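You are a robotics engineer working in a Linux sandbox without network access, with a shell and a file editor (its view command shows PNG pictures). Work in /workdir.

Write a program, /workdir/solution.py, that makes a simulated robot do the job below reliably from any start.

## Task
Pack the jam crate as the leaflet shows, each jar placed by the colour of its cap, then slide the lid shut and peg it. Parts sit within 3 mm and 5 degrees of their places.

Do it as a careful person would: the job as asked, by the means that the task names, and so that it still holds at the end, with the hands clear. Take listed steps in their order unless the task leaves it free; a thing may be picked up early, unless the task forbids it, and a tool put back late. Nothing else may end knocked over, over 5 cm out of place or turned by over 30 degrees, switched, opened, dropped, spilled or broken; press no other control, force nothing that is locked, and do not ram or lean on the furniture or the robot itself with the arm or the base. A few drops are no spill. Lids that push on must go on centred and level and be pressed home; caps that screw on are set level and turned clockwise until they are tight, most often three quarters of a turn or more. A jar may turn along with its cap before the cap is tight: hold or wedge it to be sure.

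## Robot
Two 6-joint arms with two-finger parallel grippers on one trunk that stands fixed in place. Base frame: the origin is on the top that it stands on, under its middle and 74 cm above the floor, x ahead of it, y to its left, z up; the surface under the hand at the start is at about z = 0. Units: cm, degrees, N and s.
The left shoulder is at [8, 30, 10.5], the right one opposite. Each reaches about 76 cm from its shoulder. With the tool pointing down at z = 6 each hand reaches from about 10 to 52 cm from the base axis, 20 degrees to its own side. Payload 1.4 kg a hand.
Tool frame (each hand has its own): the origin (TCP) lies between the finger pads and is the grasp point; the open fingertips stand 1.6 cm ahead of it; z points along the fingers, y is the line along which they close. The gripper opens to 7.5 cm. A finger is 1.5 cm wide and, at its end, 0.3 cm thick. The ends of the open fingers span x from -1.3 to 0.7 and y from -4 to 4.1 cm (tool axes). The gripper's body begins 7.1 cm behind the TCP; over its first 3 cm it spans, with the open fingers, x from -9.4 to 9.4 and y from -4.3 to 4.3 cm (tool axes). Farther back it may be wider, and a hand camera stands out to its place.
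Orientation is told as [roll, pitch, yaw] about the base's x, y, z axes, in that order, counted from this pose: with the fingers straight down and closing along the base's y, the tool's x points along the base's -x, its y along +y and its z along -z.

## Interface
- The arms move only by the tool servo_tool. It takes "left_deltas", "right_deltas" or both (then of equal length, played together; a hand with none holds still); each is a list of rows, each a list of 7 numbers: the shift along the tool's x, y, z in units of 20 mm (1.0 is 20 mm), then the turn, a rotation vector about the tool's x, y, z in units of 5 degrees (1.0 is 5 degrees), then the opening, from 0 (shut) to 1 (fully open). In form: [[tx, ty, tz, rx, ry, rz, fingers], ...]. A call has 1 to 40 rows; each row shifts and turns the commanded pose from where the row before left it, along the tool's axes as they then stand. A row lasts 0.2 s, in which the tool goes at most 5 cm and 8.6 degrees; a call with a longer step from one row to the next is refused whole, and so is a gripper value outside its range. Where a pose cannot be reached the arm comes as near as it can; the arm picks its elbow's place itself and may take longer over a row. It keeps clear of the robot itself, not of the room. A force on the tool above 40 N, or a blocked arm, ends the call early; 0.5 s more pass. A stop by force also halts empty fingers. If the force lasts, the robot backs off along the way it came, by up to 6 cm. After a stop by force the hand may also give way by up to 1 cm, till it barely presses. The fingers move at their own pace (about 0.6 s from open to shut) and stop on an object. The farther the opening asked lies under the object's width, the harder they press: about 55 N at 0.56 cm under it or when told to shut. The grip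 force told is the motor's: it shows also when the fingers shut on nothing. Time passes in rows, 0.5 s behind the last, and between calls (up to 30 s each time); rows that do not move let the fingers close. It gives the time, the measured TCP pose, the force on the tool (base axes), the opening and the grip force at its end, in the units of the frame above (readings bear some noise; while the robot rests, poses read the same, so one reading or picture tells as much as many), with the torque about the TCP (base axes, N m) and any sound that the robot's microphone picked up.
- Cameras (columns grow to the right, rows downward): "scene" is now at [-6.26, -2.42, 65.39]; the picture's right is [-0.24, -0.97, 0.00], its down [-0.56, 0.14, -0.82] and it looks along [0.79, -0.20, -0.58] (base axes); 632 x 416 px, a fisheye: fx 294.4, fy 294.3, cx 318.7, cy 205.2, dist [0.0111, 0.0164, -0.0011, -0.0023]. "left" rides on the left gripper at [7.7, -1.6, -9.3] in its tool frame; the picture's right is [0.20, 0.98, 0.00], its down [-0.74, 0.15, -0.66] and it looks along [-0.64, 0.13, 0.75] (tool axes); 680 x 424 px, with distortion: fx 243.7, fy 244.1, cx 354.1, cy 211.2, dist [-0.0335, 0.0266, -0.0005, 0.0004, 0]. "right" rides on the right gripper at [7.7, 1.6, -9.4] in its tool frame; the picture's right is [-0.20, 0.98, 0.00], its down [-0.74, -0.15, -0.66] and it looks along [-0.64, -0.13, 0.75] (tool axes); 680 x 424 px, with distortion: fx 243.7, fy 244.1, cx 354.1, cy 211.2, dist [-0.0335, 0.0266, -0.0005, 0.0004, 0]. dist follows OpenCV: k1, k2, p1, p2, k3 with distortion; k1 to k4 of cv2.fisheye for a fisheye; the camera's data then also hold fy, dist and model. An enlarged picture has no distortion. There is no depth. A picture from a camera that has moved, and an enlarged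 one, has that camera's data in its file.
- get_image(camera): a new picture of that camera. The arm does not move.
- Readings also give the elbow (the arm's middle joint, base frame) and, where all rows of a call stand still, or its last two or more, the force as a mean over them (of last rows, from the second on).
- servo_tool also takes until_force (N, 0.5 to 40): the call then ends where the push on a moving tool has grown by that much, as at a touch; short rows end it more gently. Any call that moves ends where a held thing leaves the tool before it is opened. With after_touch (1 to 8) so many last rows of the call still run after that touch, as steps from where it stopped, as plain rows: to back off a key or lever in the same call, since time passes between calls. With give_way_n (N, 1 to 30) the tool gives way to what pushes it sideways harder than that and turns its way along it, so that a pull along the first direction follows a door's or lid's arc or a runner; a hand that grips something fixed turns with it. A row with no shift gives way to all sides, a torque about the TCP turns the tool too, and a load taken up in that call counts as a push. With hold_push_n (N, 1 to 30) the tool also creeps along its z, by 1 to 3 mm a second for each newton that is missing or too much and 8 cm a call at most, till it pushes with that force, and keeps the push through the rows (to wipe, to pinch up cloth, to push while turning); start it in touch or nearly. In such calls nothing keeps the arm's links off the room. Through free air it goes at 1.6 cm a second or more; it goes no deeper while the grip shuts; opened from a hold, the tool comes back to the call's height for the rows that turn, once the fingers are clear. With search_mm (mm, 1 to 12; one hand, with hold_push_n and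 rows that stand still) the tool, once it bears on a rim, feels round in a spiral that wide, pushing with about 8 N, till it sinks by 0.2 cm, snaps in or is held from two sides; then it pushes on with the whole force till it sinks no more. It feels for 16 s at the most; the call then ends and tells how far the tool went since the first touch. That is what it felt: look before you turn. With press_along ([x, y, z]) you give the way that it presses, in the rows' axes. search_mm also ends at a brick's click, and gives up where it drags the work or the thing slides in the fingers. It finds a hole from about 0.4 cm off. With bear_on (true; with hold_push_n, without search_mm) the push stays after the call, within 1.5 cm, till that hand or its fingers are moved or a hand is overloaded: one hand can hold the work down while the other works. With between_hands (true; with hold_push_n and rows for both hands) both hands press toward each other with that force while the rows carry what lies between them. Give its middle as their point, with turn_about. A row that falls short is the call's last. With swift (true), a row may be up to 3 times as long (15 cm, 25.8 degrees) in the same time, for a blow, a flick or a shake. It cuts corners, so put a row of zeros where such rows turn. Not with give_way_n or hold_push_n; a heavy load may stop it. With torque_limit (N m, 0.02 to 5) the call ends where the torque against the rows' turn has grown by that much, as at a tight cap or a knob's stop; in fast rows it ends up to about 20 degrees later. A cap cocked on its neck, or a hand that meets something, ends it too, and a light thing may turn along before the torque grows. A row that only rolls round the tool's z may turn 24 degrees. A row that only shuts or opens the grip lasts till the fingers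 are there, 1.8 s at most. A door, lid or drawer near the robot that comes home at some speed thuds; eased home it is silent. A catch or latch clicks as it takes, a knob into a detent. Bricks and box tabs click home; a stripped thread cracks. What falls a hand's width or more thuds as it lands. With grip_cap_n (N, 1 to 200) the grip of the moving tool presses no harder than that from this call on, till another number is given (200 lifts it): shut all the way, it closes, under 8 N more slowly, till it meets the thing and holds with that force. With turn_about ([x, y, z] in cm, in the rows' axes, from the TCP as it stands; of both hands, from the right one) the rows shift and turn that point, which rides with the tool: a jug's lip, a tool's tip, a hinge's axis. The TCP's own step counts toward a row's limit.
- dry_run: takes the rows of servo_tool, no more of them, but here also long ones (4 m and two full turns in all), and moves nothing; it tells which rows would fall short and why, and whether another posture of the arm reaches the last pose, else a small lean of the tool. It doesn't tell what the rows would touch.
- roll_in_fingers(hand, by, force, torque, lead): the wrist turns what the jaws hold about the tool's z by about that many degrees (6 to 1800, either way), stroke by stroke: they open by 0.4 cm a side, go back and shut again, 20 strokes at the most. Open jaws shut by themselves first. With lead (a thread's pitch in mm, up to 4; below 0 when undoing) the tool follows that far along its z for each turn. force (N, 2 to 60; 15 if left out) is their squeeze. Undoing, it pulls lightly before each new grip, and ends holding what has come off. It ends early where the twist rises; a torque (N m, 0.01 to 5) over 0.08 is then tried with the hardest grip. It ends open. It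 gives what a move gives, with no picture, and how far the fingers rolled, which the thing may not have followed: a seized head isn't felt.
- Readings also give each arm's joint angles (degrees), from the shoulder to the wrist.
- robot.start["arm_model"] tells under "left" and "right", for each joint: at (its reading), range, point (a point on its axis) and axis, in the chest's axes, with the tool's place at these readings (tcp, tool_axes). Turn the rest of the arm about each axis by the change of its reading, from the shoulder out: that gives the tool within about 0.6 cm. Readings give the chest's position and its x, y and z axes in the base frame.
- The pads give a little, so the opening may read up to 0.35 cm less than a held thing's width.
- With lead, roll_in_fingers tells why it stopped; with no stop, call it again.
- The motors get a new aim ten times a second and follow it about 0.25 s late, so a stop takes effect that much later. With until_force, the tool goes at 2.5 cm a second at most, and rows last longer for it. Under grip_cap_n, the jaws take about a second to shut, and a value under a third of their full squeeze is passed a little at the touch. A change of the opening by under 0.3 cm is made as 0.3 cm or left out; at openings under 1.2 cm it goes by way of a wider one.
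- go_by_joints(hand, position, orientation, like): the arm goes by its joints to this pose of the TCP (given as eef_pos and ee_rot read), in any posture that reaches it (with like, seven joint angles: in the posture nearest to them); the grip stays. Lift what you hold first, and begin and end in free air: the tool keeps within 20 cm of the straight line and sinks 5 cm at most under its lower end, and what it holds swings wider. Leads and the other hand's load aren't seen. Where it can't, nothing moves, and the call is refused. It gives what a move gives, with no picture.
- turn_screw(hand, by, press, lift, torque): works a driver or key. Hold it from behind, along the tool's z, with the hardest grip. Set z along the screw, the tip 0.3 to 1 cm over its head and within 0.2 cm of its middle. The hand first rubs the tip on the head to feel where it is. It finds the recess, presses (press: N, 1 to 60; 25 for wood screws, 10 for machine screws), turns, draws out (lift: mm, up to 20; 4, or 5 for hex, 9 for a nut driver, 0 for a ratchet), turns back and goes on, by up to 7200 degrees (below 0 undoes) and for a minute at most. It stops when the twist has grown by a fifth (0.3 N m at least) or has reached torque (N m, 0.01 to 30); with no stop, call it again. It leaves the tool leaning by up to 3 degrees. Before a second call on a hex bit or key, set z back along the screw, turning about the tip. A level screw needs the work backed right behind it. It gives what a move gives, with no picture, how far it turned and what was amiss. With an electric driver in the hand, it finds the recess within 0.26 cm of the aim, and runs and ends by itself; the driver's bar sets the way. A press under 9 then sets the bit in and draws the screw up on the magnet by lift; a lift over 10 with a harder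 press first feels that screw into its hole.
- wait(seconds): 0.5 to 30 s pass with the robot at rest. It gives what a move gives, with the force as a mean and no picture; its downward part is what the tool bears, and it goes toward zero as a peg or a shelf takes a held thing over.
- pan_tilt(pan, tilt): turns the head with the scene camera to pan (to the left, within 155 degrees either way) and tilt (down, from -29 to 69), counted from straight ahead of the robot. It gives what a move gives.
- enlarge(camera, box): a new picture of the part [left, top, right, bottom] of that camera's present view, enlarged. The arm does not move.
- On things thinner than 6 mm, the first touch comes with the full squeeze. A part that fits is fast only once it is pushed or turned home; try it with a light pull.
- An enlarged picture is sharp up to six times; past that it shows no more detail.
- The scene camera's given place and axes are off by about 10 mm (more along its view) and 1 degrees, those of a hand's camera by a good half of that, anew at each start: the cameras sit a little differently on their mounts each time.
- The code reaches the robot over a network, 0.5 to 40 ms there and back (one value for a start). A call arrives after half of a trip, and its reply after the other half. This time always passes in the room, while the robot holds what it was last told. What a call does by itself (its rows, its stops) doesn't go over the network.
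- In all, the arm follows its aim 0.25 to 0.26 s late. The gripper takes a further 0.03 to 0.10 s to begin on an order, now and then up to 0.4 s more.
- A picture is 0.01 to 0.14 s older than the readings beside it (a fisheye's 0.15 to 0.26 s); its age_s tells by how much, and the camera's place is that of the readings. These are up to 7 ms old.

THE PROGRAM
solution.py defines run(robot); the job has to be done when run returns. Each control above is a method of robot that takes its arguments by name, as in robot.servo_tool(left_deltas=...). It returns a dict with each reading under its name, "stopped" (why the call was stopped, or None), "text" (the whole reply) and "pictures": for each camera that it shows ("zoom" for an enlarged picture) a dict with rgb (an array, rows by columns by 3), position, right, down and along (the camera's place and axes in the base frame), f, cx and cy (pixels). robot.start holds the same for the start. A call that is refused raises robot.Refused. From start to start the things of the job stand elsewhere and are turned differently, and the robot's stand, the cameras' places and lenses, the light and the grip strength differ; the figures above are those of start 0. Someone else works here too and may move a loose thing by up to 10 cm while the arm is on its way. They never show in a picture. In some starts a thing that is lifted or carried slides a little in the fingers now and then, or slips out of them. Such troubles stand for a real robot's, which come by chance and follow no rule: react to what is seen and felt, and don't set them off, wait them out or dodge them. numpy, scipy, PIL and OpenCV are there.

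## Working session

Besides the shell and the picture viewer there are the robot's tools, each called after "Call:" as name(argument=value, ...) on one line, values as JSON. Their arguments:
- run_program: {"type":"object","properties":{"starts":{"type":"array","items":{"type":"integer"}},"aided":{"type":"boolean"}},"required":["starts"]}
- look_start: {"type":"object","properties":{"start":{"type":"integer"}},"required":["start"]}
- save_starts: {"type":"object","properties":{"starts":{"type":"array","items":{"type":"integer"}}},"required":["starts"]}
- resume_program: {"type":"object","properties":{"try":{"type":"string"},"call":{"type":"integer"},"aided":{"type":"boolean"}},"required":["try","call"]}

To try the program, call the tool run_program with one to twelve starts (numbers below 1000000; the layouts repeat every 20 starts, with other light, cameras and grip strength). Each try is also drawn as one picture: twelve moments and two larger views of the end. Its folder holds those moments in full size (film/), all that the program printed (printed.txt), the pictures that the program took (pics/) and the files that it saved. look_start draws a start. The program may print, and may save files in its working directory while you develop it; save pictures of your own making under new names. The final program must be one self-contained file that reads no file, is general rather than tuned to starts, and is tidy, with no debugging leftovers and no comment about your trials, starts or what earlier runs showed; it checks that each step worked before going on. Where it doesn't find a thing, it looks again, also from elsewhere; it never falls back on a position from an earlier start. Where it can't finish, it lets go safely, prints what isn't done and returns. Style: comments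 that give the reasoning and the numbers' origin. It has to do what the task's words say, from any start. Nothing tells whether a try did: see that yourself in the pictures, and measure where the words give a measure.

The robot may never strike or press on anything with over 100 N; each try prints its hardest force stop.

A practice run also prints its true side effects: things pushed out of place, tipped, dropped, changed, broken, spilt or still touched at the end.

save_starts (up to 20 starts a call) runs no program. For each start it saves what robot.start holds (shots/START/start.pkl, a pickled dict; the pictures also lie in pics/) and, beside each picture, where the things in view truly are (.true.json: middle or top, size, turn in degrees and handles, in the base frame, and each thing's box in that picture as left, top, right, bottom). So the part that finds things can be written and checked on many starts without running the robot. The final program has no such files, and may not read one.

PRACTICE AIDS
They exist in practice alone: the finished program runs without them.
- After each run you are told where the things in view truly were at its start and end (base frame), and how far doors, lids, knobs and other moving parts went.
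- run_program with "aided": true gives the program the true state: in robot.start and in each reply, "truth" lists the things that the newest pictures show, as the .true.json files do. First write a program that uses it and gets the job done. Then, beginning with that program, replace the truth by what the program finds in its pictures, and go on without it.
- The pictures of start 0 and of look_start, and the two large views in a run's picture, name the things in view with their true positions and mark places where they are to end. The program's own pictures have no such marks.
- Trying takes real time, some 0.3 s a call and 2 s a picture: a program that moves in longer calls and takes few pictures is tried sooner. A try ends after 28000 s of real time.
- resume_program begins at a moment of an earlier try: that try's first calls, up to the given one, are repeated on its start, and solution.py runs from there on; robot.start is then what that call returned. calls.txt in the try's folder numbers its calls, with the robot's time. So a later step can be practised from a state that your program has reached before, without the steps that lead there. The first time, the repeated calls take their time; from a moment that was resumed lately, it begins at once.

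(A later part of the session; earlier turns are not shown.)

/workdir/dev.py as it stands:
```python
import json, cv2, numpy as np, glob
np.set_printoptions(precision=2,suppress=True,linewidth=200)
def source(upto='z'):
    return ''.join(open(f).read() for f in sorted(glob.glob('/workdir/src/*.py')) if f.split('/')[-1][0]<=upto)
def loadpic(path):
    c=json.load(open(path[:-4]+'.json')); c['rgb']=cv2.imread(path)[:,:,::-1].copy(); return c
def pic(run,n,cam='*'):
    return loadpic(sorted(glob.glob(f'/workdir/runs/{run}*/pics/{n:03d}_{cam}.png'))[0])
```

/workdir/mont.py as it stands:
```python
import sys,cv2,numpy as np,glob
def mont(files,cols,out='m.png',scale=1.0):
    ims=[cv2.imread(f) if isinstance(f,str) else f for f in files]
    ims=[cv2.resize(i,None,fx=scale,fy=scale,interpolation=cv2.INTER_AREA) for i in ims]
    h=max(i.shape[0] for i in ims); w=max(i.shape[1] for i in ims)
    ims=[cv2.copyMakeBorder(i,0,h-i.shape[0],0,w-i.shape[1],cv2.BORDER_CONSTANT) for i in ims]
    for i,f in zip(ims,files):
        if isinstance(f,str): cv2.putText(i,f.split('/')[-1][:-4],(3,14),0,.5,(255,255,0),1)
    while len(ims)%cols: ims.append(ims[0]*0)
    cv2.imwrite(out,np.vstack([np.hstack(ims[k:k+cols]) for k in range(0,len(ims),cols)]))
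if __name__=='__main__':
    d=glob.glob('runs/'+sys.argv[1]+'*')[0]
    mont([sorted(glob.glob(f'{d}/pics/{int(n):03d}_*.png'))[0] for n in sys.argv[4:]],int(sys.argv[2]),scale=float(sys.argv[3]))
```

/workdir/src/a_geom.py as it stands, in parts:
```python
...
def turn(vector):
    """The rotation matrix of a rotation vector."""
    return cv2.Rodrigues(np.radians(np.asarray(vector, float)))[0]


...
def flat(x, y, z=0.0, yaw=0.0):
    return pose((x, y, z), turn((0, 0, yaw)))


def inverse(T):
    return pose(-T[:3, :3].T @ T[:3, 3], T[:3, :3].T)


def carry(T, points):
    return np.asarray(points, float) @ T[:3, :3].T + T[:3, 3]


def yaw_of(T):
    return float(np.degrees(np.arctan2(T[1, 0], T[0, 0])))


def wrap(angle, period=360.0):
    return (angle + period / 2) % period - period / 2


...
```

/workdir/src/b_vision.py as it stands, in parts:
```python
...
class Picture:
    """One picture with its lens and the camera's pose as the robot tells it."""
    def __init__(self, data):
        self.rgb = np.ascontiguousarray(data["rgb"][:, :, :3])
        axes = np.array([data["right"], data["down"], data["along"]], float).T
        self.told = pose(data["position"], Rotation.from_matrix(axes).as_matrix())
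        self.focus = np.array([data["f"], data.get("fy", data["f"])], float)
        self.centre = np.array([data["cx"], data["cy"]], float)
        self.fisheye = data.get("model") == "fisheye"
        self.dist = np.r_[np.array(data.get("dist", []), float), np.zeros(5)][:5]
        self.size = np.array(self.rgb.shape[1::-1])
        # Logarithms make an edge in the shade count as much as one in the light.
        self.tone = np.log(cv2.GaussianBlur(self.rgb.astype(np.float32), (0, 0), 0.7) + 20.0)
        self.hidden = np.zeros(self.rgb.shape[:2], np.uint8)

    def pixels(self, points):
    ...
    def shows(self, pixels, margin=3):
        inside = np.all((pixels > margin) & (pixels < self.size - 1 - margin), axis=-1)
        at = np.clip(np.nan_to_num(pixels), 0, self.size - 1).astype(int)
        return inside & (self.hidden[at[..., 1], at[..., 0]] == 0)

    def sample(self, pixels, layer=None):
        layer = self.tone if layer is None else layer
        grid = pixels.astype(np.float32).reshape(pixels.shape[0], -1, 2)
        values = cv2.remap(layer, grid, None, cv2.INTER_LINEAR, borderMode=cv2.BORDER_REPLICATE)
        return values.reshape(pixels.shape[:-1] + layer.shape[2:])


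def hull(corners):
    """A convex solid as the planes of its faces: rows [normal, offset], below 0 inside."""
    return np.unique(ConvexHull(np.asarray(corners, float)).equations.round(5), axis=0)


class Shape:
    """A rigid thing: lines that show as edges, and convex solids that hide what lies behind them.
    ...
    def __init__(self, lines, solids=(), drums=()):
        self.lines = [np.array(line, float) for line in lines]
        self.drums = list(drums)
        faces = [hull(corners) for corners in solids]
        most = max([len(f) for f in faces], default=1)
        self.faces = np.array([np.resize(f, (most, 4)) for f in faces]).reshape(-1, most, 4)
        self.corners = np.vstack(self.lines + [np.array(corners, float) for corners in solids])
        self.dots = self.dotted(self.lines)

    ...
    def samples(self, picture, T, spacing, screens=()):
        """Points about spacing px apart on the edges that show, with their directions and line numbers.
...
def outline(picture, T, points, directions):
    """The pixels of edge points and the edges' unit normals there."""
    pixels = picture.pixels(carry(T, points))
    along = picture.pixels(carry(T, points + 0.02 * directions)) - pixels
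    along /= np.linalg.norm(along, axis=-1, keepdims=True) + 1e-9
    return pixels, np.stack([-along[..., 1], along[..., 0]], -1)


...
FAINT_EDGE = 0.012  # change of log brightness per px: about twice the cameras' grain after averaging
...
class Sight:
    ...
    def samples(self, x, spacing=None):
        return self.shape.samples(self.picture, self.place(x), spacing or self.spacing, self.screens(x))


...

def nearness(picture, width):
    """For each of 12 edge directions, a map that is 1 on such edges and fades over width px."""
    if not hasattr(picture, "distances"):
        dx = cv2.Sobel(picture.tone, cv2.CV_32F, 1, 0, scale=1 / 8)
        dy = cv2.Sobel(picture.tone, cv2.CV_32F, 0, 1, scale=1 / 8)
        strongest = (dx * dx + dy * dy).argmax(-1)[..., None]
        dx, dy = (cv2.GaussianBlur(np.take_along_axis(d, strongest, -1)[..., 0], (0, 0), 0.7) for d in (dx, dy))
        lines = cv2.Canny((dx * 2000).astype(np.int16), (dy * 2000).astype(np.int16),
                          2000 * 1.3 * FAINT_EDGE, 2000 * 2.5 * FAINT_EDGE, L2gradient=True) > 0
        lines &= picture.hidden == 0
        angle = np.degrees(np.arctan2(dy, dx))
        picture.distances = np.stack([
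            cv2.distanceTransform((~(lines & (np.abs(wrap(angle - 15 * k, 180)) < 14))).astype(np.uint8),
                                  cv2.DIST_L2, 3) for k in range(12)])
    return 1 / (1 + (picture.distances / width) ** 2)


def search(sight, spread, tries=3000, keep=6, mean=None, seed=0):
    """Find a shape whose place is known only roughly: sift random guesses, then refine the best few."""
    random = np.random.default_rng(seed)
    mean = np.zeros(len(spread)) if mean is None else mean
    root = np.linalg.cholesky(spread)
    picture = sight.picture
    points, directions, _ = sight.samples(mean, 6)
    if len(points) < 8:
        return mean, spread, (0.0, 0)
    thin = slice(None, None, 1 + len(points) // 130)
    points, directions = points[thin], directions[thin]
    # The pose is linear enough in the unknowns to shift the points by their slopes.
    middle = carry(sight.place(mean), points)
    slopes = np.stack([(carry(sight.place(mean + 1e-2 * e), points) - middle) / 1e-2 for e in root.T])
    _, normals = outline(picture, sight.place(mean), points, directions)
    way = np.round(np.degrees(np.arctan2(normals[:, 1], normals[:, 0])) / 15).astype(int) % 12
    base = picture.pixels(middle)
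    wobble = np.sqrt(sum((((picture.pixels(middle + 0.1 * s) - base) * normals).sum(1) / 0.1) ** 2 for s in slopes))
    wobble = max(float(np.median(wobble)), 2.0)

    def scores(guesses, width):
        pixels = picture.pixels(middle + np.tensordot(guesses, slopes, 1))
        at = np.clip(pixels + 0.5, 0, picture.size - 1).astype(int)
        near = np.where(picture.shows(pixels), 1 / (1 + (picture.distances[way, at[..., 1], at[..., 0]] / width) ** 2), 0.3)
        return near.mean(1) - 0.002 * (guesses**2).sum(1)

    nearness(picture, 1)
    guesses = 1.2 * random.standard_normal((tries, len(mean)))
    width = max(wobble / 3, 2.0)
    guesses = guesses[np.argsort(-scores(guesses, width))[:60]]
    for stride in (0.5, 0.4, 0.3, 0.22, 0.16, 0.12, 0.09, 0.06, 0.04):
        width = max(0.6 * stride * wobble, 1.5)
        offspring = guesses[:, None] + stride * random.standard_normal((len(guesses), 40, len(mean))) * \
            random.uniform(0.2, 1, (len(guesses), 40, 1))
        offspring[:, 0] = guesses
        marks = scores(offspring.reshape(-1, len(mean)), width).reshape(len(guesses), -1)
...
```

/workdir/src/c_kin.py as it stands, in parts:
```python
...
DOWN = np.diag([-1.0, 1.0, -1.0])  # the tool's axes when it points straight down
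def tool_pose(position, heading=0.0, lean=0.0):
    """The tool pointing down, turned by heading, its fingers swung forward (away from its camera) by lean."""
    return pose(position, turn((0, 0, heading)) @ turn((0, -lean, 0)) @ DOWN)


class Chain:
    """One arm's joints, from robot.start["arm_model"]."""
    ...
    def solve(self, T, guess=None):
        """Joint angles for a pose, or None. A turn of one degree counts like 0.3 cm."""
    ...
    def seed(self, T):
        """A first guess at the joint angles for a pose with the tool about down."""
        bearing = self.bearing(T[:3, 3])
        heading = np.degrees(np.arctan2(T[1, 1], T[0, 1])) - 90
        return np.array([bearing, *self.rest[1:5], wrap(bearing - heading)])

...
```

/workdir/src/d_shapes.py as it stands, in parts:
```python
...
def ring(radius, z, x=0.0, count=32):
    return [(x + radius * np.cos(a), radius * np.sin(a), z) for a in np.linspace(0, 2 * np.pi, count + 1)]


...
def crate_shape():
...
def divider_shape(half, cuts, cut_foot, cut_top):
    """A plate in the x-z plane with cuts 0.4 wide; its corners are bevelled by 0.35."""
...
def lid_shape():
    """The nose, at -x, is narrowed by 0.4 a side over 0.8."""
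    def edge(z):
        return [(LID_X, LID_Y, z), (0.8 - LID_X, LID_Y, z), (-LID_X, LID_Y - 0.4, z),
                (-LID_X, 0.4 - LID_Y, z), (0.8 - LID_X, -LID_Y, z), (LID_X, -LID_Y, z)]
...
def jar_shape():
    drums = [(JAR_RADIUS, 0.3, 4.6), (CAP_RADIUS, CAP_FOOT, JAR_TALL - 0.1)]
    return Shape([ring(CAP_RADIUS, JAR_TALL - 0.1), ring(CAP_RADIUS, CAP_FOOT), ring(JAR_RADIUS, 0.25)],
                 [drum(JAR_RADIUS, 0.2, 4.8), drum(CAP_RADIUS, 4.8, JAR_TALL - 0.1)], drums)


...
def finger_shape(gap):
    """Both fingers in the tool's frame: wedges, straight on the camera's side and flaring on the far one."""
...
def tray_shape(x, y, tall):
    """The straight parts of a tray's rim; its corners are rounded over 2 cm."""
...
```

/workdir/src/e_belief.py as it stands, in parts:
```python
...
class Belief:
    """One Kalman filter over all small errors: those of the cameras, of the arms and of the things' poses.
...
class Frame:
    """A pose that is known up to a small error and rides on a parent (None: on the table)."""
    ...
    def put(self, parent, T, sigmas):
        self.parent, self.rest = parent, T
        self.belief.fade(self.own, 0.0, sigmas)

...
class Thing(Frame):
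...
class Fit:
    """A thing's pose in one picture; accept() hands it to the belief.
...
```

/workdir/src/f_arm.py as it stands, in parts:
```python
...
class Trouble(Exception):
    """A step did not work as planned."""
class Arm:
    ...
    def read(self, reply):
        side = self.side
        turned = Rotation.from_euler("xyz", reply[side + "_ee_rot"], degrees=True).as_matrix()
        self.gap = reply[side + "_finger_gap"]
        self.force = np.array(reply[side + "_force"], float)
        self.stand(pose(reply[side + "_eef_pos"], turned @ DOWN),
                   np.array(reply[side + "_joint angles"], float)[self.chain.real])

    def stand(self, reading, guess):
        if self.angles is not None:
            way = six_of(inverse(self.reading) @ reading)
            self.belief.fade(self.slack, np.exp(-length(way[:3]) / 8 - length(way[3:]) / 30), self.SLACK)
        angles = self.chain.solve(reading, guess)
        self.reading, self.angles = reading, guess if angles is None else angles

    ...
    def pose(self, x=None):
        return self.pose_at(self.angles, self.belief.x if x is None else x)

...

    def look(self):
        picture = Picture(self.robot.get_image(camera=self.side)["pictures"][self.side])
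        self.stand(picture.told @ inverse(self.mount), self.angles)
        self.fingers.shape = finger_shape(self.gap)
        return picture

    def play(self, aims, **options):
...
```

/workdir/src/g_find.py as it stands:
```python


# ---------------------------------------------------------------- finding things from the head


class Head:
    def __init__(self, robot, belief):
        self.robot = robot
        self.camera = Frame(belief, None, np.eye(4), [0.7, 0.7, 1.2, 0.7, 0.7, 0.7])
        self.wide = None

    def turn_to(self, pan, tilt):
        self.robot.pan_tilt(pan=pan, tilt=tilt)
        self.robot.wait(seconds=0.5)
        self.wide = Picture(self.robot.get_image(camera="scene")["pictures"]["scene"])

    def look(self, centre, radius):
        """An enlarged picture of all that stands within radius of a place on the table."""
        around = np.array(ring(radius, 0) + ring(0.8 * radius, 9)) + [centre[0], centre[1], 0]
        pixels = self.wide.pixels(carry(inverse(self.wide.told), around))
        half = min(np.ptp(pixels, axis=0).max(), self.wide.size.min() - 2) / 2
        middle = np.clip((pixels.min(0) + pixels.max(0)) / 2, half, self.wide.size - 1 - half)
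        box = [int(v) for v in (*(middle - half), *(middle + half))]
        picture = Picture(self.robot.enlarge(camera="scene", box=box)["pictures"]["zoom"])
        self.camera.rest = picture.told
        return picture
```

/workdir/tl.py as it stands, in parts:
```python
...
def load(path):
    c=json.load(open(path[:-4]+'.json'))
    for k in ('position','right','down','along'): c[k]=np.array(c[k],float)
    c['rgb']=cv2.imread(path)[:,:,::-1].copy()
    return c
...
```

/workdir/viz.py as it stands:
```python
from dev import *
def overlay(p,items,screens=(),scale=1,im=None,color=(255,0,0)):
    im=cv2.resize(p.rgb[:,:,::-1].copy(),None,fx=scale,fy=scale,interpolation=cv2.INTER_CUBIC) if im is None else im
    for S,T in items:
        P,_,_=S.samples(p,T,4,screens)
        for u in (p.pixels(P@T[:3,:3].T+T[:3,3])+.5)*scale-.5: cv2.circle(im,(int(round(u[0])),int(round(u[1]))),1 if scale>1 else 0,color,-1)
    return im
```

Call:
run_program(starts=[4,16,18], aided=true)

```text
start 4: the program ran to its end; ended at 59 s after 56 calls; force stops 0; side effects: none; picture: runs/009_start4/film.png
truly, at the start (base frame, cm): jam crate middle [32.8, 0.9, 4.5], turned 9.0 degrees; long divider middle [44.0, -25.0, 3.0], turned -90.0 degrees; short divider middle [38.5, -18.2, 3.0], turned -90.0 degrees; short divider middle [38.5, -31.8, 3.0], turned -90.0 degrees; strawberry jam jar middle [33.4, 21.8, 3.8], turned -127.0 degrees; quince jam jar middle [42.4, 30.3, 3.8], turned -113.0 degrees; plum jam jar middle [24.6, 22.0, 3.8], turned -99.0 degrees; gooseberry jam jar middle [42.2, 21.5, 3.8], turned -85.0 degrees; apricot jam jar middle [24.8, 30.8, 3.8], turned -71.0 degrees; blueberry jam jar middle [33.6, 30.6, 3.8], turned -57.0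 degrees; sliding lid middle [28.0, -22.8, 3.0], turned -90.0 degrees; lid peg middle [27.5, -35.8, 2.3], turned -90.0 degrees; green tray middle [33.5, 26.2, 0.8], turned -92.0 degrees; green tray middle [33.5, -25.0, 1.1], turned -90.0 degrees; yellow t-shirt middle [43.7, 53.6, 3.4], its own corners (two of the hem, then the upper outer ends) [[43.7, 46.7, 0.2], [43.7, 52.4, 0.1], [53.0, 56.5, 0.1], [35.5, 47.7, 0.5]], the middle of its top edge [44.2, 62.7, 0.2], 21% lying open; jam crate leaflet middle [58.8, 5.5, 13.3], turned -91.0 degrees
truly, at the end (base frame, cm): jam crate middle [28.0, 2.6, 4.5], turned 9.0 degrees; long divider middle [44.0, -25.0, 3.0], turned -90.0 degrees; short divider middle [38.5, -18.2, 3.0], turned -90.0 degrees; short divider middle [38.5, -31.8, 3.0], turned -90.0 degrees; strawberry jam jar middle [33.4, 21.8, 3.8], turned -127.0 degrees; quince jam jar middle [42.4, 30.3, 3.8], turned -113.0 degrees; plum jam jar middle [24.6, 22.0, 3.8], turned -99.0 degrees; gooseberry jam jar middle [42.2, 21.5, 3.8], turned -85.0 degrees; apricot jam jar middle [24.8, 30.8, 3.8], turned -71.0 degrees; blueberry jam jar middle [33.6, 30.6, 3.8], turned -57.0 degrees; sliding lid middle [28.0, -22.8, 3.0], turned -90.0 degrees; lid peg middle [27.5, -35.8, 2.3], turned -90.0 degrees; green tray middle [33.5, 26.2, 0.8], turned -92.0 degrees; yellow t-shirt middle [43.7, 53.6, 3.4], its own corners (two of the hem, then the upper outer ends) [[43.7, 46.7, 0.2], [43.7, 52.4, 0.1], [53.0, 56.5, 0.1], [35.5, 47.7, 0.5]], the middle of its top edge [44.2, 62.7, 0.2], 21% lying open; green tray middle [33.5, -25.0, 1.1], turned -90.0 degrees; jam crate leaflet middle [58.8, 5.5, 13.3], turned -91.0 degrees
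right 0.9617920677290333 95 [ 0.06  0.54  0.8  -0.01 -0.01 -0.15]
left 0.9788553114345823 85 [ 0.05  0.29 -0.7   0.03  0.01 -0.16]
[ 0.33 -0.07  0.07  0.03  0.5   0.1 ] [-0.13  0.1  -0.   -0.03  0.07 -0.02] [ 0.09 -0.    0.15] [-0.19  0.06  0.02] [-0.06 -0.07 -0.13] [0.03 0.01 0.  ] [-0.04  0.03  0.  ] [ 0.02 -0.   -0.01]
[-0.12  0.05 -0.08 -0.05 -0.   -0.19] [-0.15  0.1  -0.   -0.03  0.08 -0.02] [ 0.16  0.05 -0.08] [-0.03  0.07 -0.07] [ 0.04 -0.02 -0.1 ] [-0.08 -0.14 -0.03] [-0.01  0.06  0.11] [ 0.13 -0.06 -0.09]
[-0.08 -0.04 -0.1   0.08 -0.3  -0.1 ] [ 0.01  0.04 -0.02 -0.01 -0.01 -0.04] [-0.03  0.09  0.03] [0.02 0.   0.01] [-0.05  0.06  0.  ] [-0.03  0.04 -0.08] [-0.06 -0.1  -0.06] [ 0.06 -0.13  0.03]
[ 0.05  0.22  0.   -0.32  0.3  -0.1 ] [-0.16  0.07  0.01 -0.03  0.01 -0.  ] [ 0.03 -0.11 -0.01] [0.03 0.06 0.05] [ 0.02 -0.01  0.05] [-0.13 -0.01 -0.04] [ 0.06  0.14 -0.14] [-0.05  0.01 -0.02]
[ 0.09  0.1   0.06 -0.03  0.2  -0.1 ] [ 0.01  0.02 -0.    0.    0.02  0.01] [ 0.1  -0.12 -0.09] [-0.03  0.1  -0.16] [ 0.01  0.05 -0.2 ] [ 0.01  0.04 -0.09] [-0.04  0.01 -0.07] [ 0.06 -0.   -0.24]
[[-0.06 -0.03 -0.13  0.17 -0.04 -0.05]
 [ 0.38  0.45  0.54  0.36  0.36  0.42]]

start 16: the program ran to its end; ended at 59 s after 56 calls; force stops 0; side effects: none; picture: runs/009_start16/film.png
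truly, at the start (base frame, cm): jam crate middle [33.0, 1.6, 4.5], turned 85.0 degrees; long divider middle [44.0, -25.0, 3.0], turned -90.0 degrees; short divider middle [38.5, -18.2, 3.0], turned -90.0 degrees; short divider middle [38.5, -31.8, 3.0], turned -90.0 degrees; strawberry jam jar middle [33.0, 21.6, 3.8], turned -125.0 degrees; quince jam jar middle [41.8, 30.4, 3.8], turned -111.0 degrees; plum jam jar middle [24.2, 21.6, 3.8], turned -97.0 degrees; gooseberry jam jar middle [41.8, 21.6, 3.8], turned -83.0 degrees; apricot jam jar middle [24.2, 30.4, 3.8], turned -69.0 degrees; blueberry jam jar middle [33.0, 30.4, 3.8], turned -55.0 degrees; sliding lid middle [28.0, -22.8, 3.0], turned -90.0 degrees; lid peg middle [27.5, -35.8, 2.3], turned -90.0 degrees; green tray middle [33.0, 26.0, 0.8], turned -90.0 degrees; green tray middle [33.5, -25.0, 1.1], turned -90.0 degrees; yellow t-shirt middle [43.7, 53.6, 3.4], its own corners (two of the hem, then the upper outer ends) [[43.7, 46.7, 0.2], [43.7, 52.4, 0.1], [53.0, 56.5, 0.1], [35.5, 47.7, 0.5]], the middle of its top edge [44.2, 62.7, 0.2], 21% lying open; jam crate leaflet middle [59.1, 8.2, 13.3], turned -89.0 degrees
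truly, at the end (base frame, cm): jam crate middle [33.0, 1.6, 4.5], turned 85.0 degrees; long divider middle [44.0, -25.0, 3.0], turned -90.0 degrees; short divider middle [38.5, -18.2, 3.0], turned -90.0 degrees; short divider middle [38.5, -31.8, 3.0], turned -90.0 degrees; strawberry jam jar middle [33.0, 21.6, 3.8], turned -125.0 degrees; quince jam jar middle [41.8, 30.4, 3.8], turned -111.0 degrees; plum jam jar middle [24.2, 21.6, 3.8], turned -97.0 degrees; gooseberry jam jar middle [41.8, 21.6, 3.8], turned -83.0 degrees; apricot jam jar middle [24.2, 30.4, 3.8], turned -69.0 degrees; blueberry jam jar middle [33.0, 30.4, 3.8], turned -55.0 degrees; sliding lid middle [28.0, -22.8, 3.0], turned -90.0 degrees; lid peg middle [27.5, -35.8, 2.3], turned -90.0 degrees; green tray middle [33.0, 26.0, 0.8], turned -90.0 degrees; yellow t-shirt middle [43.7, 53.6, 3.4], its own corners (two of the hem, then the upper outer ends) [[43.7, 46.7, 0.2], [43.7, 52.4, 0.1], [53.0, 56.5, 0.1], [35.5, 47.7, 0.5]], the middle of its top edge [44.2, 62.7, 0.2], 21% lying open; green tray middle [33.5, -25.0, 1.1], turned -90.0 degrees; jam crate leaflet middle [59.1, 8.2, 13.3], turned -89.0 degrees
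right 0.9822853233404577 87 [ 0.26 -0.63 -0.51  0.17  0.08  0.01]
left 0.9978318813060124 95 [-0.09  0.18  0.55  0.11 -0.08 -0.24]
[ 0.29 -0.06  0.08  0.07  0.6  -0.1 ] [ 0.   -0.13  0.02 -0.01 -0.02 -0.06] [0.04 0.04 0.16] [-0.05 -0.03  0.02] [-0.04 -0.09 -0.08] [ 0.09 -0.06 -0.01] [-0.05  0.03 -0.04] [-0.01 -0.02 -0.03]
[-0.22 -0.09 -0.    0.02 -0.   -0.29] [ 0.07 -0.18  0.04  0.07  0.01  0.01] [0.08 0.14 0.03] [ 0.08  0.03 -0.08] [-0.04 -0.11 -0.07] [ 0.05 -0.18 -0.08] [-0.18 -0.17 -0.06] [ 0.01 -0.04 -0.07]
[-0.04 -0.02  0.01 -0.15 -0.3   0.29] [ 0.02  0.02  0.03  0.04  0.04 -0.04] [-0.04  0.01 -0.03] [ 0.05  0.02 -0.03] [-0.   -0.02  0.06] [0.03 0.05 0.08] [ 0.02  0.01 -0.04] [-0.01  0.05  0.01]
[ 0.12  0.01 -0.12 -0.18  0.2   0.1 ] [ 0.01 -0.16  0.01  0.07  0.02  0.02] [0.08 0.07 0.03] [ 0.04 -0.13 -0.08] [-0.09  0.09 -0.04] [-0.16 -0.08  0.03] [-0.05 -0.02  0.03] [ 0.14 -0.05  0.05]
[ 0.    0.01 -0.03 -0.18  0.1  -0.29] [ 0.03  0.    0.04 -0.01  0.05 -0.  ] [ 0.05 -0.04  0.  ] [ 0.01 -0.06 -0.19] [ 0.03 -0.04 -0.04] [ 0.05 -0.08 -0.02] [-0.11 -0.05  0.  ] [ 0.04 -0.05  0.09]
[[-0.09 -0.28  0.39 -0.17 -0.02 -0.21]
 [ 0.37  0.44  0.55  0.52  0.4   0.44]]

start 18: the program ran to its end; ended at 58 s after 56 calls; force stops 0; side effects: none; picture: runs/009_start18/film.png
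truly, at the start (base frame, cm): jam crate middle [23.5, -1.9, 4.5], turned -178.0 degrees; long divider middle [39.0, -30.0, 3.0], turned -90.0 degrees; short divider middle [33.5, -23.2, 3.0], turned -90.0 degrees; short divider middle [33.5, -36.8, 3.0], turned -90.0 degrees; strawberry jam jar middle [28.0, 16.6, 3.8], turned -125.0 degrees; quince jam jar middle [36.8, 25.4, 3.8], turned -111.0 degrees; plum jam jar middle [19.2, 16.6, 3.8], turned -97.0 degrees; gooseberry jam jar middle [36.8, 16.6, 3.8], turned -83.0 degrees; apricot jam jar middle [19.2, 25.4, 3.8], turned -69.0 degrees; blueberry jam jar middle [28.0, 25.4, 3.8], turned -55.0 degrees; sliding lid middle [23.0, -27.8, 3.0], turned -90.0 degrees; green tray middle [28.5, -30.0, 1.1], turned -90.0 degrees; green tray middle [28.0, 21.0, 0.8], turned -90.0 degrees; yellow t-shirt middle [38.7, 48.6, 3.4], its own corners (two of the hem, then the upper outer ends) [[38.7, 41.7, 0.2], [38.7, 47.4, 0.1], [48.0, 51.5, 0.1], [30.5, 42.7, 0.5]], the middle of its top edge [39.2, 57.7, 0.2], 21% lying open; jam crate leaflet middle [54.8, 0.0, 13.3], turned -89.0 degrees
truly, at the end (base frame, cm): jam crate middle [23.5, -1.9, 4.5], turned -178.0 degrees; long divider middle [39.0, -30.0, 3.0], turned -90.0 degrees; short divider middle [33.5, -23.2, 3.0], turned -90.0 degrees; short divider middle [33.5, -36.8, 3.0], turned -90.0 degrees; strawberry jam jar middle [28.0, 16.6, 3.8], turned -125.0 degrees; quince jam jar middle [36.8, 25.4, 3.8], turned -111.0 degrees; plum jam jar middle [19.2, 16.6, 3.8], turned -97.0 degrees; gooseberry jam jar middle [36.8, 16.6, 3.8], turned -83.0 degrees; apricot jam jar middle [19.2, 25.4, 3.8], turned -69.0 degrees; blueberry jam jar middle [28.0, 25.4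, 3.8], turned -55.0 degrees; sliding lid middle [23.0, -27.8, 3.0], turned -90.0 degrees; green tray middle [28.0, 21.0, 0.8], turned -90.0 degrees; yellow t-shirt middle [38.7, 48.6, 3.4], its own corners (two of the hem, then the upper outer ends) [[38.7, 41.7, 0.2], [38.7, 47.4, 0.1], [48.0, 51.5, 0.1], [30.5, 42.7, 0.5]], the middle of its top edge [39.2, 57.7, 0.2], 21% lying open; jam crate leaflet middle [54.8, 0.0, 13.3], turned -89.0 degrees; green tray middle [28.5, -30.0, 1.1], turned -90.0 degrees
right 0.9376028898663888 92 [-0.06 -0.36  0.17  0.13  0.05 -0.15]
left 0.9765125564071359 89 [-0.56  0.22 -0.04  0.16 -0.    0.26]
[-0.01  0.09 -0.02 -0.05 -0.   -0.19] [ 0.04 -0.11  0.03  0.15 -0.   -0.07] [-0.04 -0.01  0.02] [-0.07 -0.04 -0.13] [-0.05 -0.09 -0.05] [ 0.01 -0.25 -0.16] [-0.14 -0.23 -0.12] [ 0.11 -0.19  0.07]
[ 0.09 -0.01 -0.18 -0.1  -0.   -0.39] [ 0.07 -0.18  0.03  0.14  0.04 -0.03] [-0.06 -0.04  0.03] [ 0.07  0.12 -0.06] [0.13 0.   0.03] [ 0.03 -0.03  0.03] [ 0.   -0.03  0.02] [ 0.14  0.08 -0.15]
[-0.15 -0.09 -0.19  0.04 -0.4   0.2 ] [ 0.05  0.02  0.06  0.01  0.06 -0.01] [-0.02  0.08  0.11] [-0.05 -0.1   0.01] [-0.09  0.07  0.01] [-0.11 -0.09  0.01] [-0.01 -0.01  0.06] [-0.09 -0.06 -0.  ]
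[ 0.02  0.15 -0.07 -0.2   0.2   0.  ] [ 0.02 -0.15  0.06  0.07  0.04 -0.01] [ 0.11  0.11 -0.08] [ 0.09  0.07 -0.03] [ 0.05  0.1  -0.09] [-0.03  0.05 -0.03] [ 0.14  0.2  -0.02] [ 0.13 -0.01 -0.02]
[ 0.03  0.12 -0.28 -0.2   0.1  -0.39] [ 0.02 -0.    0.04  0.08  0.   -0.08] [ 0.06  0.05 -0.03] [ 0.03  0.06 -0.08] [-0.01 -0.   -0.09] [ 0.02 -0.23 -0.15] [-0.   -0.18 -0.03] [ 0.09 -0.02 -0.02]
[[ 0.11 -0.45  0.4  -0.09  0.04 -0.01]
 [ 0.31  0.49  0.56  0.45  0.4   0.36]]
```

```bash
cd /workdir && python3 - <<'EOF'
s=open('src/f_arm.py').read()
s=s.replace('''        picture = Picture(self.robot.get_image(camera=self.side)["pictures"][self.side])
        self.stand(picture.told @ inverse(self.mount), self.angles)
        self.fingers.shape = finger_shape(self.gap)
        return picture
''','''        self.fingers.shape = finger_shape(self.gap)
        return Picture(self.robot.get_image(camera=self.side)["pictures"][self.side])
''')
a=s.index('        self.stand(pose(reply'); b=s.index('        if self.angles is not None:')
s=s[:a]+'''        reading = pose(reply[side + "_eef_pos"], turned @ DOWN)
        guess = np.array(reply[side + "_joint angles"], float)[self.chain.real]
'''+s[b:]
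open('src/f_arm.py','w').write(s)
EOF
ls runs/009_start18/pics | grep png | tr '\n' ' '; python3 - <<'EOF'
from mont import mont
import glob
f=lambda r,n: glob.glob(f'runs/009_start{r}/pics/{n:03d}_*.png')[0]
mont([f(18,8),f(18,9),f(18,10),f(18,11),f(16,8),f(16,9),f(16,10),f(16,11)],4,scale=.7)
EOF
```

```text
000_left.png 000_right.png 000_scene.png 008_scene.png 009_zoom.png 010_zoom.png 011_zoom.png 012_zoom.png 014_right.png 025_right.png 035_right.png 046_right.png 057_right.png 
```

View /workdir/m.png

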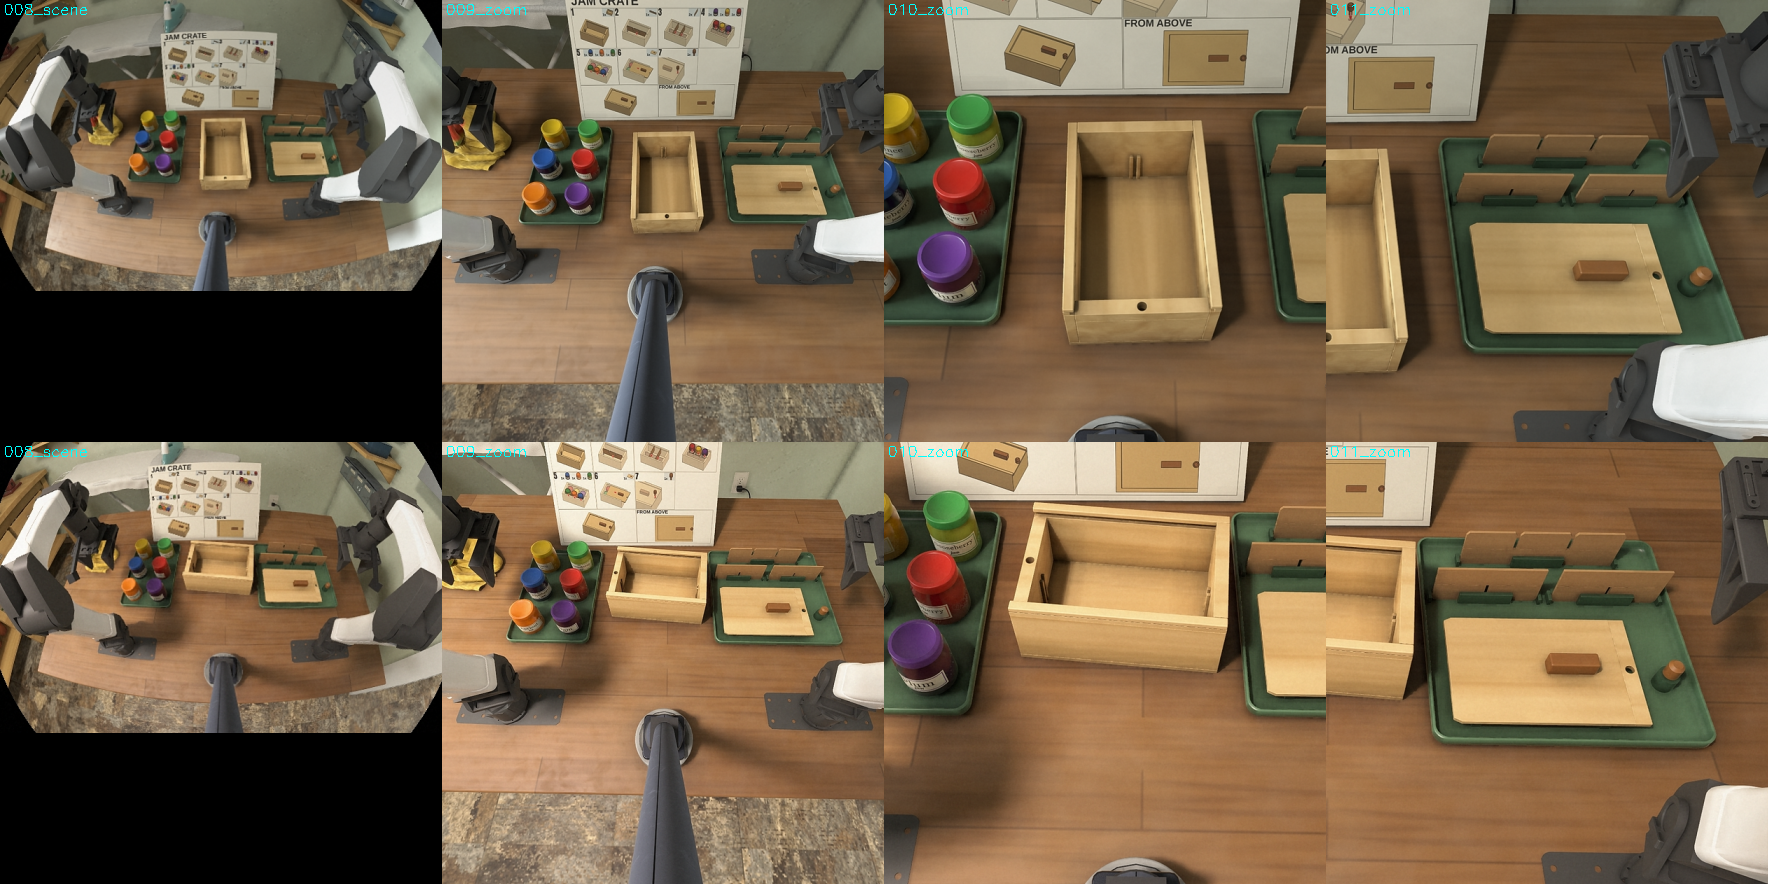

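```bash
cd /workdir && cat > k1.py <<'EOF'
from dev import *
import pickle
exec(source('f'))
st=pickle.load(open('shots/0/start.pkl','rb'))
R,L=Chain(st,'right'),Chain(st,'left')
def room(ch,T):
    q=ch.solve(T,ch.seed(T)); return -99 if q is None else ch.room(q)
def zmax(ch,x,y,h,l,need=3):
    z=4
    while z<26 and room(ch,tool_pose((x,y,z),h,l))>=need: z+=.5
    return z-.5
for cx,cy,yaw in ((22,2,-90),(20,2,-90),(22,-2.5,-90),(20,-2.5,-90),(22,5,-90),(22,2,-100)):
    C=flat(cx,cy,0,yaw); print('crate',cx,cy,yaw)
    for lean in (15,25):
        print('  jars L lean',lean,[zmax(L,*carry(C,(a,b,0))[:2],yaw+90,lean) for a in (-6,0,6) for b in (3,-3)],
          'short R',[zmax(R,*carry(C,(a,2,0))[:2],yaw+90,lean) for a in (-3,3)],
          'long',zmax(R,*carry(C,(3,0,0))[:2],yaw+180,lean),'lid',[round(room(R,tool_pose((*carry(C,(a,0,0))[:2],10.4),yaw+180,lean))) for a in (25,20,3)],
          'peg',zmax(R,*carry(C,(9.8,0,0))[:2],yaw+160,lean))
print('pick')
for x,y in ((44,-25),(38.5,-18.2),(38.5,-31.8),(28,-25.5),(23,-30.5),(27.5,-35.8),(22.5,-41)):
    print(x,y,[(h,l,round(room(R,tool_pose((x,y,5.5),h,l))),zmax(R,x,y,h,l)) for h in (90,-90) for l in (0,15)])
for x,y in ((42,30),(42,21),(19.2,16.6),(19.2,25.4),(24,30)): print(x,y,[(l,round(room(L,tool_pose((x,y,7.8),0,l))),zmax(L,x,y,0,l)) for l in (15,25)])
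EOF
python3 k1.py
```

```text
crate 22 2 -90
  jars L lean 15 [20.0, 19.0, 19.0, 18.5, 16.5, 16.5] short R [16.0, 18.5] long 21.0 lid [17, 22, 29] peg 22.0
  jars L lean 25 [23.0, 21.0, 21.5, 20.0, 19.0, 18.0] short R [18.5, 21.0] long 25.5 lid [17, 25, 40] peg 25.5
crate 20 2 -90
  jars L lean 15 [20.0, 18.5, 19.0, 18.0, 16.5, 16.5] short R [16.0, 18.5] long 21.5 lid [16, 22, 30] peg 22.5
  jars L lean 25 [22.5, 20.0, 21.0, 19.5, 19.0, 17.5] short R [18.0, 20.5] long 25.5 lid [16, 24, 40] peg 25.5
crate 22 -2.5 -90
  jars L lean 15 [19.0, 18.5, 17.0, 17.0, 13.5, 14.5] short R [18.0, 19.5] long 21.5 lid [13, 18, 29] peg 22.0
  jars L lean 25 [22.0, 20.0, 19.5, 18.5, 16.5, 16.0] short R [20.5, 22.0] long 25.0 lid [10, 18, 38] peg 25.5
crate 20 -2.5 -90
  jars L lean 15 [19.0, 18.5, 17.0, 17.0, 14.0, 14.5] short R [18.0, 19.5] long 21.5 lid [11, 17, 30] peg 22.0
  jars L lean 25 [21.5, 19.5, 19.5, 18.0, 16.0, 15.5] short R [20.0, 21.5] long 25.5 lid [8, 16, 38] peg 25.5
crate 22 5 -90
  jars L lean 15 [20.5, 19.5, 19.5, 19.0, 17.5, 17.5] short R [14.0, 17.5] long 20.5 lid [20, 25, 28] peg 22.0
  jars L lean 25 [23.5, 21.0, 22.0, 20.5, 20.5, 19.0] short R [16.5, 20.0] long 25.0 lid [22, 29, 40] peg 25.5
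crate 22 2 -100
  jars L lean 15 [21.0, 20.5, 19.5, 19.5, 17.5, 18.0] short R [15.0, 17.5] long 21.5 lid [16, 23, 30] peg 22.5
  jars L lean 25 [24.5, 23.0, 23.0, 22.0, 20.5, 20.0] short R [16.5, 19.0] long 25.5 lid [17, 27, 42] peg 25.5
pick
44 -25 [(90, 0, 22, 13.5), (90, 15, 24, 14.0), (-90, 0, 23, 14.0), (-90, 15, 19, 12.5)]
38.5 -18.2 [(90, 0, 24, 14.5), (90, 15, 30, 17.0), (-90, 0, 15, 15.5), (-90, 15, 7, 12.5)]
38.5 -31.8 [(90, 0, 27, 16.0), (90, 15, 25, 15.0), (-90, 0, 27, 15.5), (-90, 15, 27, 15.5)]
28 -25.5 [(90, 0, 28, 16.5), (90, 15, 30, 17.0), (-90, 0, 28, 16.0), (-90, 15, 16, 14.0)]
23 -30.5 [(90, 0, 25, 14.5), (90, 15, 23, 14.0), (-90, 0, 25, 15.0), (-90, 15, 23, 14.0)]
27.5 -35.8 [(90, 0, 24, 16.0), (90, 15, 12, 14.0), (-90, 0, 29, 16.5), (-90, 15, 30, 17.0)]
22.5 -41 [(90, 0, 6, 15.0), (90, 15, -7, 3.5), (-90, 0, 28, 16.0), (-90, 15, 33, 18.5)]
42 30 [(15, 35, 21.0), (25, 49, 25.5)]
42 21 [(15, 34, 20.5), (25, 48, 25.5)]
19.2 16.6 [(15, 29, 19.0), (25, 32, 21.0)]
19.2 25.4 [(15, 26, 18.5), (25, 29, 21.5)]
24 30 [(15, 32, 21.0), (25, 34, 24.5)]
```

```bash
cd /workdir && python3 - <<'EOF'
s=open('src/b_vision.py').read()
s=s.replace('''        self.drums = list(drums)
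        faces = [hull(corners) for corners in solids]''','''        self.solids = [np.array(corners, float) for corners in solids]
        self.drums = list(drums)
        faces = [hull(corners) for corners in self.solids]''')
s=s.replace("self.corners = np.vstack(self.lines + [np.array(corners, float) for corners in solids])","self.corners = np.vstack(self.solids)")
a=s.index('def nearness('); b=s.index('def search(')
s=s[:a]+'''def edge_distances(picture):
    """For each of 12 edge directions, how many px it is to the nearest such edge."""
    if picture.distances is None:
        dx = cv2.Sobel(picture.tone, cv2.CV_32F, 1, 0, scale=1 / 8)
        dy = cv2.Sobel(picture.tone, cv2.CV_32F, 0, 1, scale=1 / 8)
        strongest = (dx * dx + dy * dy).argmax(-1)[..., None]
        dx, dy = (cv2.GaussianBlur(np.take_along_axis(d, strongest, -1)[..., 0], (0, 0), 0.7) for d in (dx, dy))
        lines = cv2.Canny((dx * 2000).astype(np.int16), (dy * 2000).astype(np.int16),
                          2000 * 1.3 * FAINT_EDGE, 2000 * 2.5 * FAINT_EDGE, L2gradient=True) > 0
        angle = np.degrees(np.arctan2(dy, dx))
        picture.distances = np.stack([
            cv2.distanceTransform((~(lines & (np.abs(wrap(angle - 15 * k, 180)) < 14))).astype(np.uint8),
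                                  cv2.DIST_L2, 3) for k in range(12)])
    return picture.distances


def nearness(picture, points, normals, width):
    """How well edge points (camera axes, guesses by points) lie on edges of their direction, from 0 to 1."""
    way = np.round(np.degrees(np.arctan2(normals[:, 1], normals[:, 0])) / 15).astype(int) % 12
    pixels = picture.pixels(points)
    at = np.clip(pixels + 0.5, 0, picture.size - 1).astype(int)
    near = 1 / (1 + (edge_distances(picture)[way, at[..., 1], at[..., 0]] / width) ** 2)
    return np.where(picture.shows(pixels), near, 0.3).mean(-1)


'''+s[b:]
s=s.replace('''    way = np.round(np.degrees(np.arctan2(normals[:, 1], normals[:, 0])) / 15).astype(int) % 12
    base =''','''    base =''')
a=s.index('        pixels = picture.pixels(middle + np.tensordot'); b=s.index('    guesses = 1.2')
s=s[:a]+'''        return nearness(picture, middle + np.tensordot(guesses, slopes, 1), normals, width) - 0.002 * (guesses**2).sum(1)

'''+s[b:]
s=s.replace("        self.hidden = np.zeros(self.rgb.shape[:2], np.uint8)\n","        self.distances = None\n")
s=s.replace('''        inside = np.all((pixels > margin) & (pixels < self.size - 1 - margin), axis=-1)
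        at = np.clip(np.nan_to_num(pixels), 0, self.size - 1).astype(int)
        return inside & (self.hidden[at[..., 1], at[..., 0]] == 0)
''','''        return np.all((pixels > margin) & (pixels < self.size - 1 - margin), axis=-1)
''')
open('src/b_vision.py','w').write(s)
s=open('src/f_arm.py').read()
s=s.replace('''    def look(self):''','''    def eased(self, T, pivot=None, radius=0.0):
        """Pose T, tipped outward about pivot as far as the wrist needs it high up, and raised
        so that nothing within radius of the pivot dips."""
        pivot = T[:3, 3] if pivot is None else pivot
        bearing = np.radians(self.chain.bearing(T[:3, 3]))
        for tilt in range(0, 36, 2):
            tipped = turn(tilt * np.array([np.sin(bearing), -np.cos(bearing), 0]))
            W = pose(pivot + [0, 0, radius * np.sin(np.radians(tilt))], tipped) @ pose(-pivot) @ T
            if self.room(W) > 2.5:
                return W
        raise Trouble(f"the {self.side} arm does not reach {T[:3, 3].round(1)}")

    def look(self):''')
open('src/f_arm.py','w').write(s)
EOF
cat >> src/d_shapes.py <<'EOF'


def joined(pieces):
    """One shape from (shape, pose) pairs."""
    return Shape([carry(T, line) for shape, T in pieces for line in shape.lines],
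                 [carry(T, solid) for shape, T in pieces for solid in shape.solids])
EOF
cat >> src/g_find.py <<'EOF'


def sweep(picture, camera, shape, z, area, yaws, count):
    """The likeliest upright poses of a shape in an area (x from, to, y from, to), best first."""
    back, found = inverse(camera), []
    # Within a tile of 12 cm the same edges stay in view; steps of 0.6 cm are about 3 px.
    steps = np.arange(-6, 6.1, 0.6)
    shifts = np.array([(x, y, 0) for x in steps for y in steps])
    middles = [np.linspace(low + 6, high - 6, max(1, int(np.ceil((high - low) / 12))))
               for low, high in (area[:2], area[2:])]
    for x in middles[0]:
        for y in middles[1]:
            for yaw in yaws:
                T = back @ flat(x, y, z, yaw)
                points, directions, _ = shape.samples(picture, T, 3)
                if len(points) < 12:
                    continue
                thin = slice(None, None, 1 + len(points) // 110)
                _, normals = outline(picture, T, points[thin], directions[thin])
                marks = nearness(picture, carry(T, points[thin]) + (shifts @ back[:3, :3].T)[:, None], normals, 2.5)
                grid = marks.reshape(len(steps), -1).astype(np.float32)
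                peaks = np.flatnonzero((grid == cv2.dilate(grid, np.ones((3, 3)))).ravel())
                found += [(marks[i], x + shifts[i, 0], y + shifts[i, 1], yaw) for i in peaks[np.argsort(-marks[peaks])[:6]]]
    best = []
    for _, x, y, yaw in sorted(found, reverse=True):
        if all(np.hypot(x - a, y - b) > 1.5 or abs(wrap(yaw - c)) > 12 for a, b, c in best):
            best.append((x, y, yaw))
            if len(best) == count:
                break
    return [flat(x, y, z, yaw) for x, y, yaw in best]


def colour_at(picture, points):
    """Hue, saturation and brightness of the more vivid half of these points (glints are pale)."""
    rgb = picture.sample(picture.pixels(points)[None], picture.rgb)
    hsv = cv2.cvtColor(rgb.astype(np.float32) / 255, cv2.COLOR_RGB2HSV)[0]
    vivid = np.median(rgb[0, hsv[:, 1] >= np.median(hsv[:, 1])], axis=0)
    return cv2.cvtColor(vivid[None, None].astype(np.float32) / 255, cv2.COLOR_RGB2HSV)[0, 0]
EOF
cat > f2.py <<'EOF'
from dev import *
exec(source('g'))
from viz import overlay
from mont import mont
import time
out=[]
kit=joined([(tray_shape(14,13.5,2.2),np.eye(4)),(lid_shape(),flat(-2.2,-5.5,1.8)),(divider_shape(9,(-3.05,3.05),2.6,5.2),flat(0,10.5,.4))]+[(divider_shape(5.95,(0,),0,2.6),flat(x,5,.4)) for x in (6.8,-6.8)])
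for run in ('009_start4','009_start16','009_start18'):
    p=Picture(pic(run,9)); b=Belief(); cam=Frame(b,None,p.told,[.7,.7,1.2,.7,.7,.7]); items=[]
    for name,S,z,area,yaws,n in (('crate',crate_shape(),0,(18,42,-12,18),range(0,360,5),5),('kit',kit,0,(20,44,-40,-10),range(0,360,4),3),('tray',tray_shape(9,13.5,1.6),0,(20,44,12,38),range(0,180,4),3),('jar',jar_shape(),.4,(14,50,8,44),[0],10)):
        t=time.time(); c=sweep(p,cam.pose(),S,z,area,yaws,n); t1=time.time()-t; th=Thing(b,name,S); res=[]
        for T in c:
            th.put(None,T,[.7,.7,.03,.1,.1,3 if name!='jar' else .01]); f=Fit(th,cam,p,()); W=cam.pose()@f.pose
            res.append((round(f.share,2),f.count,W[:2,3].round(1).tolist(),round(yaw_of(W))))
            if name=='jar':
                pts=np.array([q for r in (.5,1.2,1.8,2.2) for q in ring(r,6.8,count=12)]); print('   ',res[-1],colour_at(p,carry(f.pose,pts)))
            if (T is c[0]) or (name=='jar' and f.share>.7): items.append((S,f.pose))
        print(run,name,round(t1,1),round(time.time()-t-t1,1),res if name!='jar' else '')
    out.append(overlay(p,items,scale=1.5,color=(255,255,0))[130:480])
mont(out,1)
EOF
python3 f2.py
```

```text
009_start4 crate 2.7 1.1 [(0.96, 286, [33.0, -0.5], 9), (0.9, 288, [32.9, -0.5], -171), (0.9, 288, [32.9, -0.5], -171), (0.96, 286, [33.0, -0.5], 9), (0.91, 288, [33.0, -0.5], -171)]
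009_start4 kit 4.5 0.9 [(0.91, 505, [33.9, -26.6], -90), (0.89, 514, [33.3, -26.2], -90), (0.91, 505, [33.9, -26.6], -90)]
009_start4 tray 1.4 0.5 [(0.84, 184, [34.5, 25.4], 89), (0.66, 192, [39.5, 28.4], 0), (0.83, 184, [34.6, 25.4], 88)]
    (0.96, 42, [34.7, 29.7], 0) [219.44   0.68   0.51]
    (0.98, 39, [42.8, 20.2], 0) [125.     0.52   0.63]
    (0.98, 39, [42.7, 28.9], 0) [47.63  0.79  0.65]
    (0.99, 44, [33.2, 20.2], 0) [3.62 0.76 0.72]
    (0.89, 45, [27.5, 31.3], 0) [31.04  0.79  1.  ]
    (0.96, 46, [24.8, 20.6], 0) [271.64   0.53   0.4 ]
    (0.94, 39, [42.2, 28.6], 0) [47.36  0.79  0.65]
    (0.94, 49, [25.0, 29.3], 0) [31.04  0.8   1.  ]
    (0.95, 42, [35.0, 30.0], 0) [219.1    0.68   0.52]
    (0.94, 43, [34.3, 29.4], 0) [219.66   0.67   0.51]
009_start4 jar 0.0 0.7 
009_start16 crate 2.5 0.9 [(0.92, 288, [32.6, 1.1], 85), (0.88, 285, [32.9, 0.9], -96), (0.89, 285, [32.9, 1.1], -95), (0.92, 287, [32.6, 1.1], 85), (0.91, 288, [32.6, 1.1], 85)]
009_start16 kit 3.8 0.8 [(0.91, 532, [32.6, -25.4], -91), (0.91, 535, [32.3, -25.3], -90), (0.91, 534, [32.4, -25.3], -90)]
009_start16 tray 1.2 0.4 [(0.83, 188, [34.7, 26.6], 89), (0.71, 188, [40.9, 30.3], 1), (0.83, 188, [34.7, 26.6], 89)]
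    (0.99, 44, [33.8, 30.5], 0) [217.95   0.64   0.51]
    (0.94, 47, [26.6, 32.2], 0) [27.77  0.77  0.96]
    (0.98, 42, [42.5, 21.4], 0) [115.     0.53   0.58]
    (0.95, 40, [44.2, 31.5], 0) [45.93  0.82  0.69]
    (0.92, 46, [25.4, 22.0], 0) [280.     0.51   0.41]
    (0.96, 44, [34.0, 21.6], 0) [4.71 0.8  0.75]
    (0.95, 42, [41.9, 29.8], 0) [45.73  0.82  0.68]
    (0.91, 40, [44.2, 31.4], -2) [45.57  0.82  0.69]
    (0.96, 46, [33.5, 30.3], 0) [218.8    0.64   0.51]
    (0.93, 44, [33.8, 30.5], 0) [218.31   0.64   0.51]
009_start16 jar 0.0 0.7 
009_start18 crate 2.4 0.8 [(0.99, 342, [23.5, -0.2], -178), (0.89, 339, [23.2, -0.2], 2), (0.99, 342, [23.5, -0.2], -178), (0.9, 333, [23.2, -0.2], 2), (0.99, 342, [23.4, -0.2], -178)]
009_start18 kit 3.9 0.8 [(0.84, 535, [28.7, -28.4], -90), (0.83, 537, [28.7, -28.4], -90), (0.66, 549, [28.7, -22.6], -88)]
009_start18 tray 1.2 0.4 [(0.77, 205, [27.7, 22.6], 90), (0.68, 211, [24.3, 19.7], 180), (0.68, 209, [24.7, 19.8], 0)]
    (0.99, 44, [27.8, 18.2], 0) [4.46 0.82 0.7 ]
    (0.96, 46, [28.2, 27.2], 0) [217.61   0.73   0.56]
    (0.99, 41, [36.7, 27.1], 0) [48.76  0.85  0.65]
    (0.86, 49, [20.2, 28.3], 0) [28.63  0.87  0.84]
    (0.99, 42, [36.6, 18.2], 0) [121.94   0.55   0.55]
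    (0.94, 46, [19.1, 18.3], 0) [273.58   0.57   0.46]
    (1.0, 45, [27.8, 18.2], 0) [4.1  0.82 0.7 ]
    (0.94, 45, [28.0, 27.1], 0) [217.61   0.73   0.56]
    (0.92, 49, [18.9, 18.1], 0) [274.41   0.57   0.47]
    (0.98, 43, [36.4, 26.9], 0) [49.17  0.85  0.64]
009_start18 jar 0.0 0.7 
```

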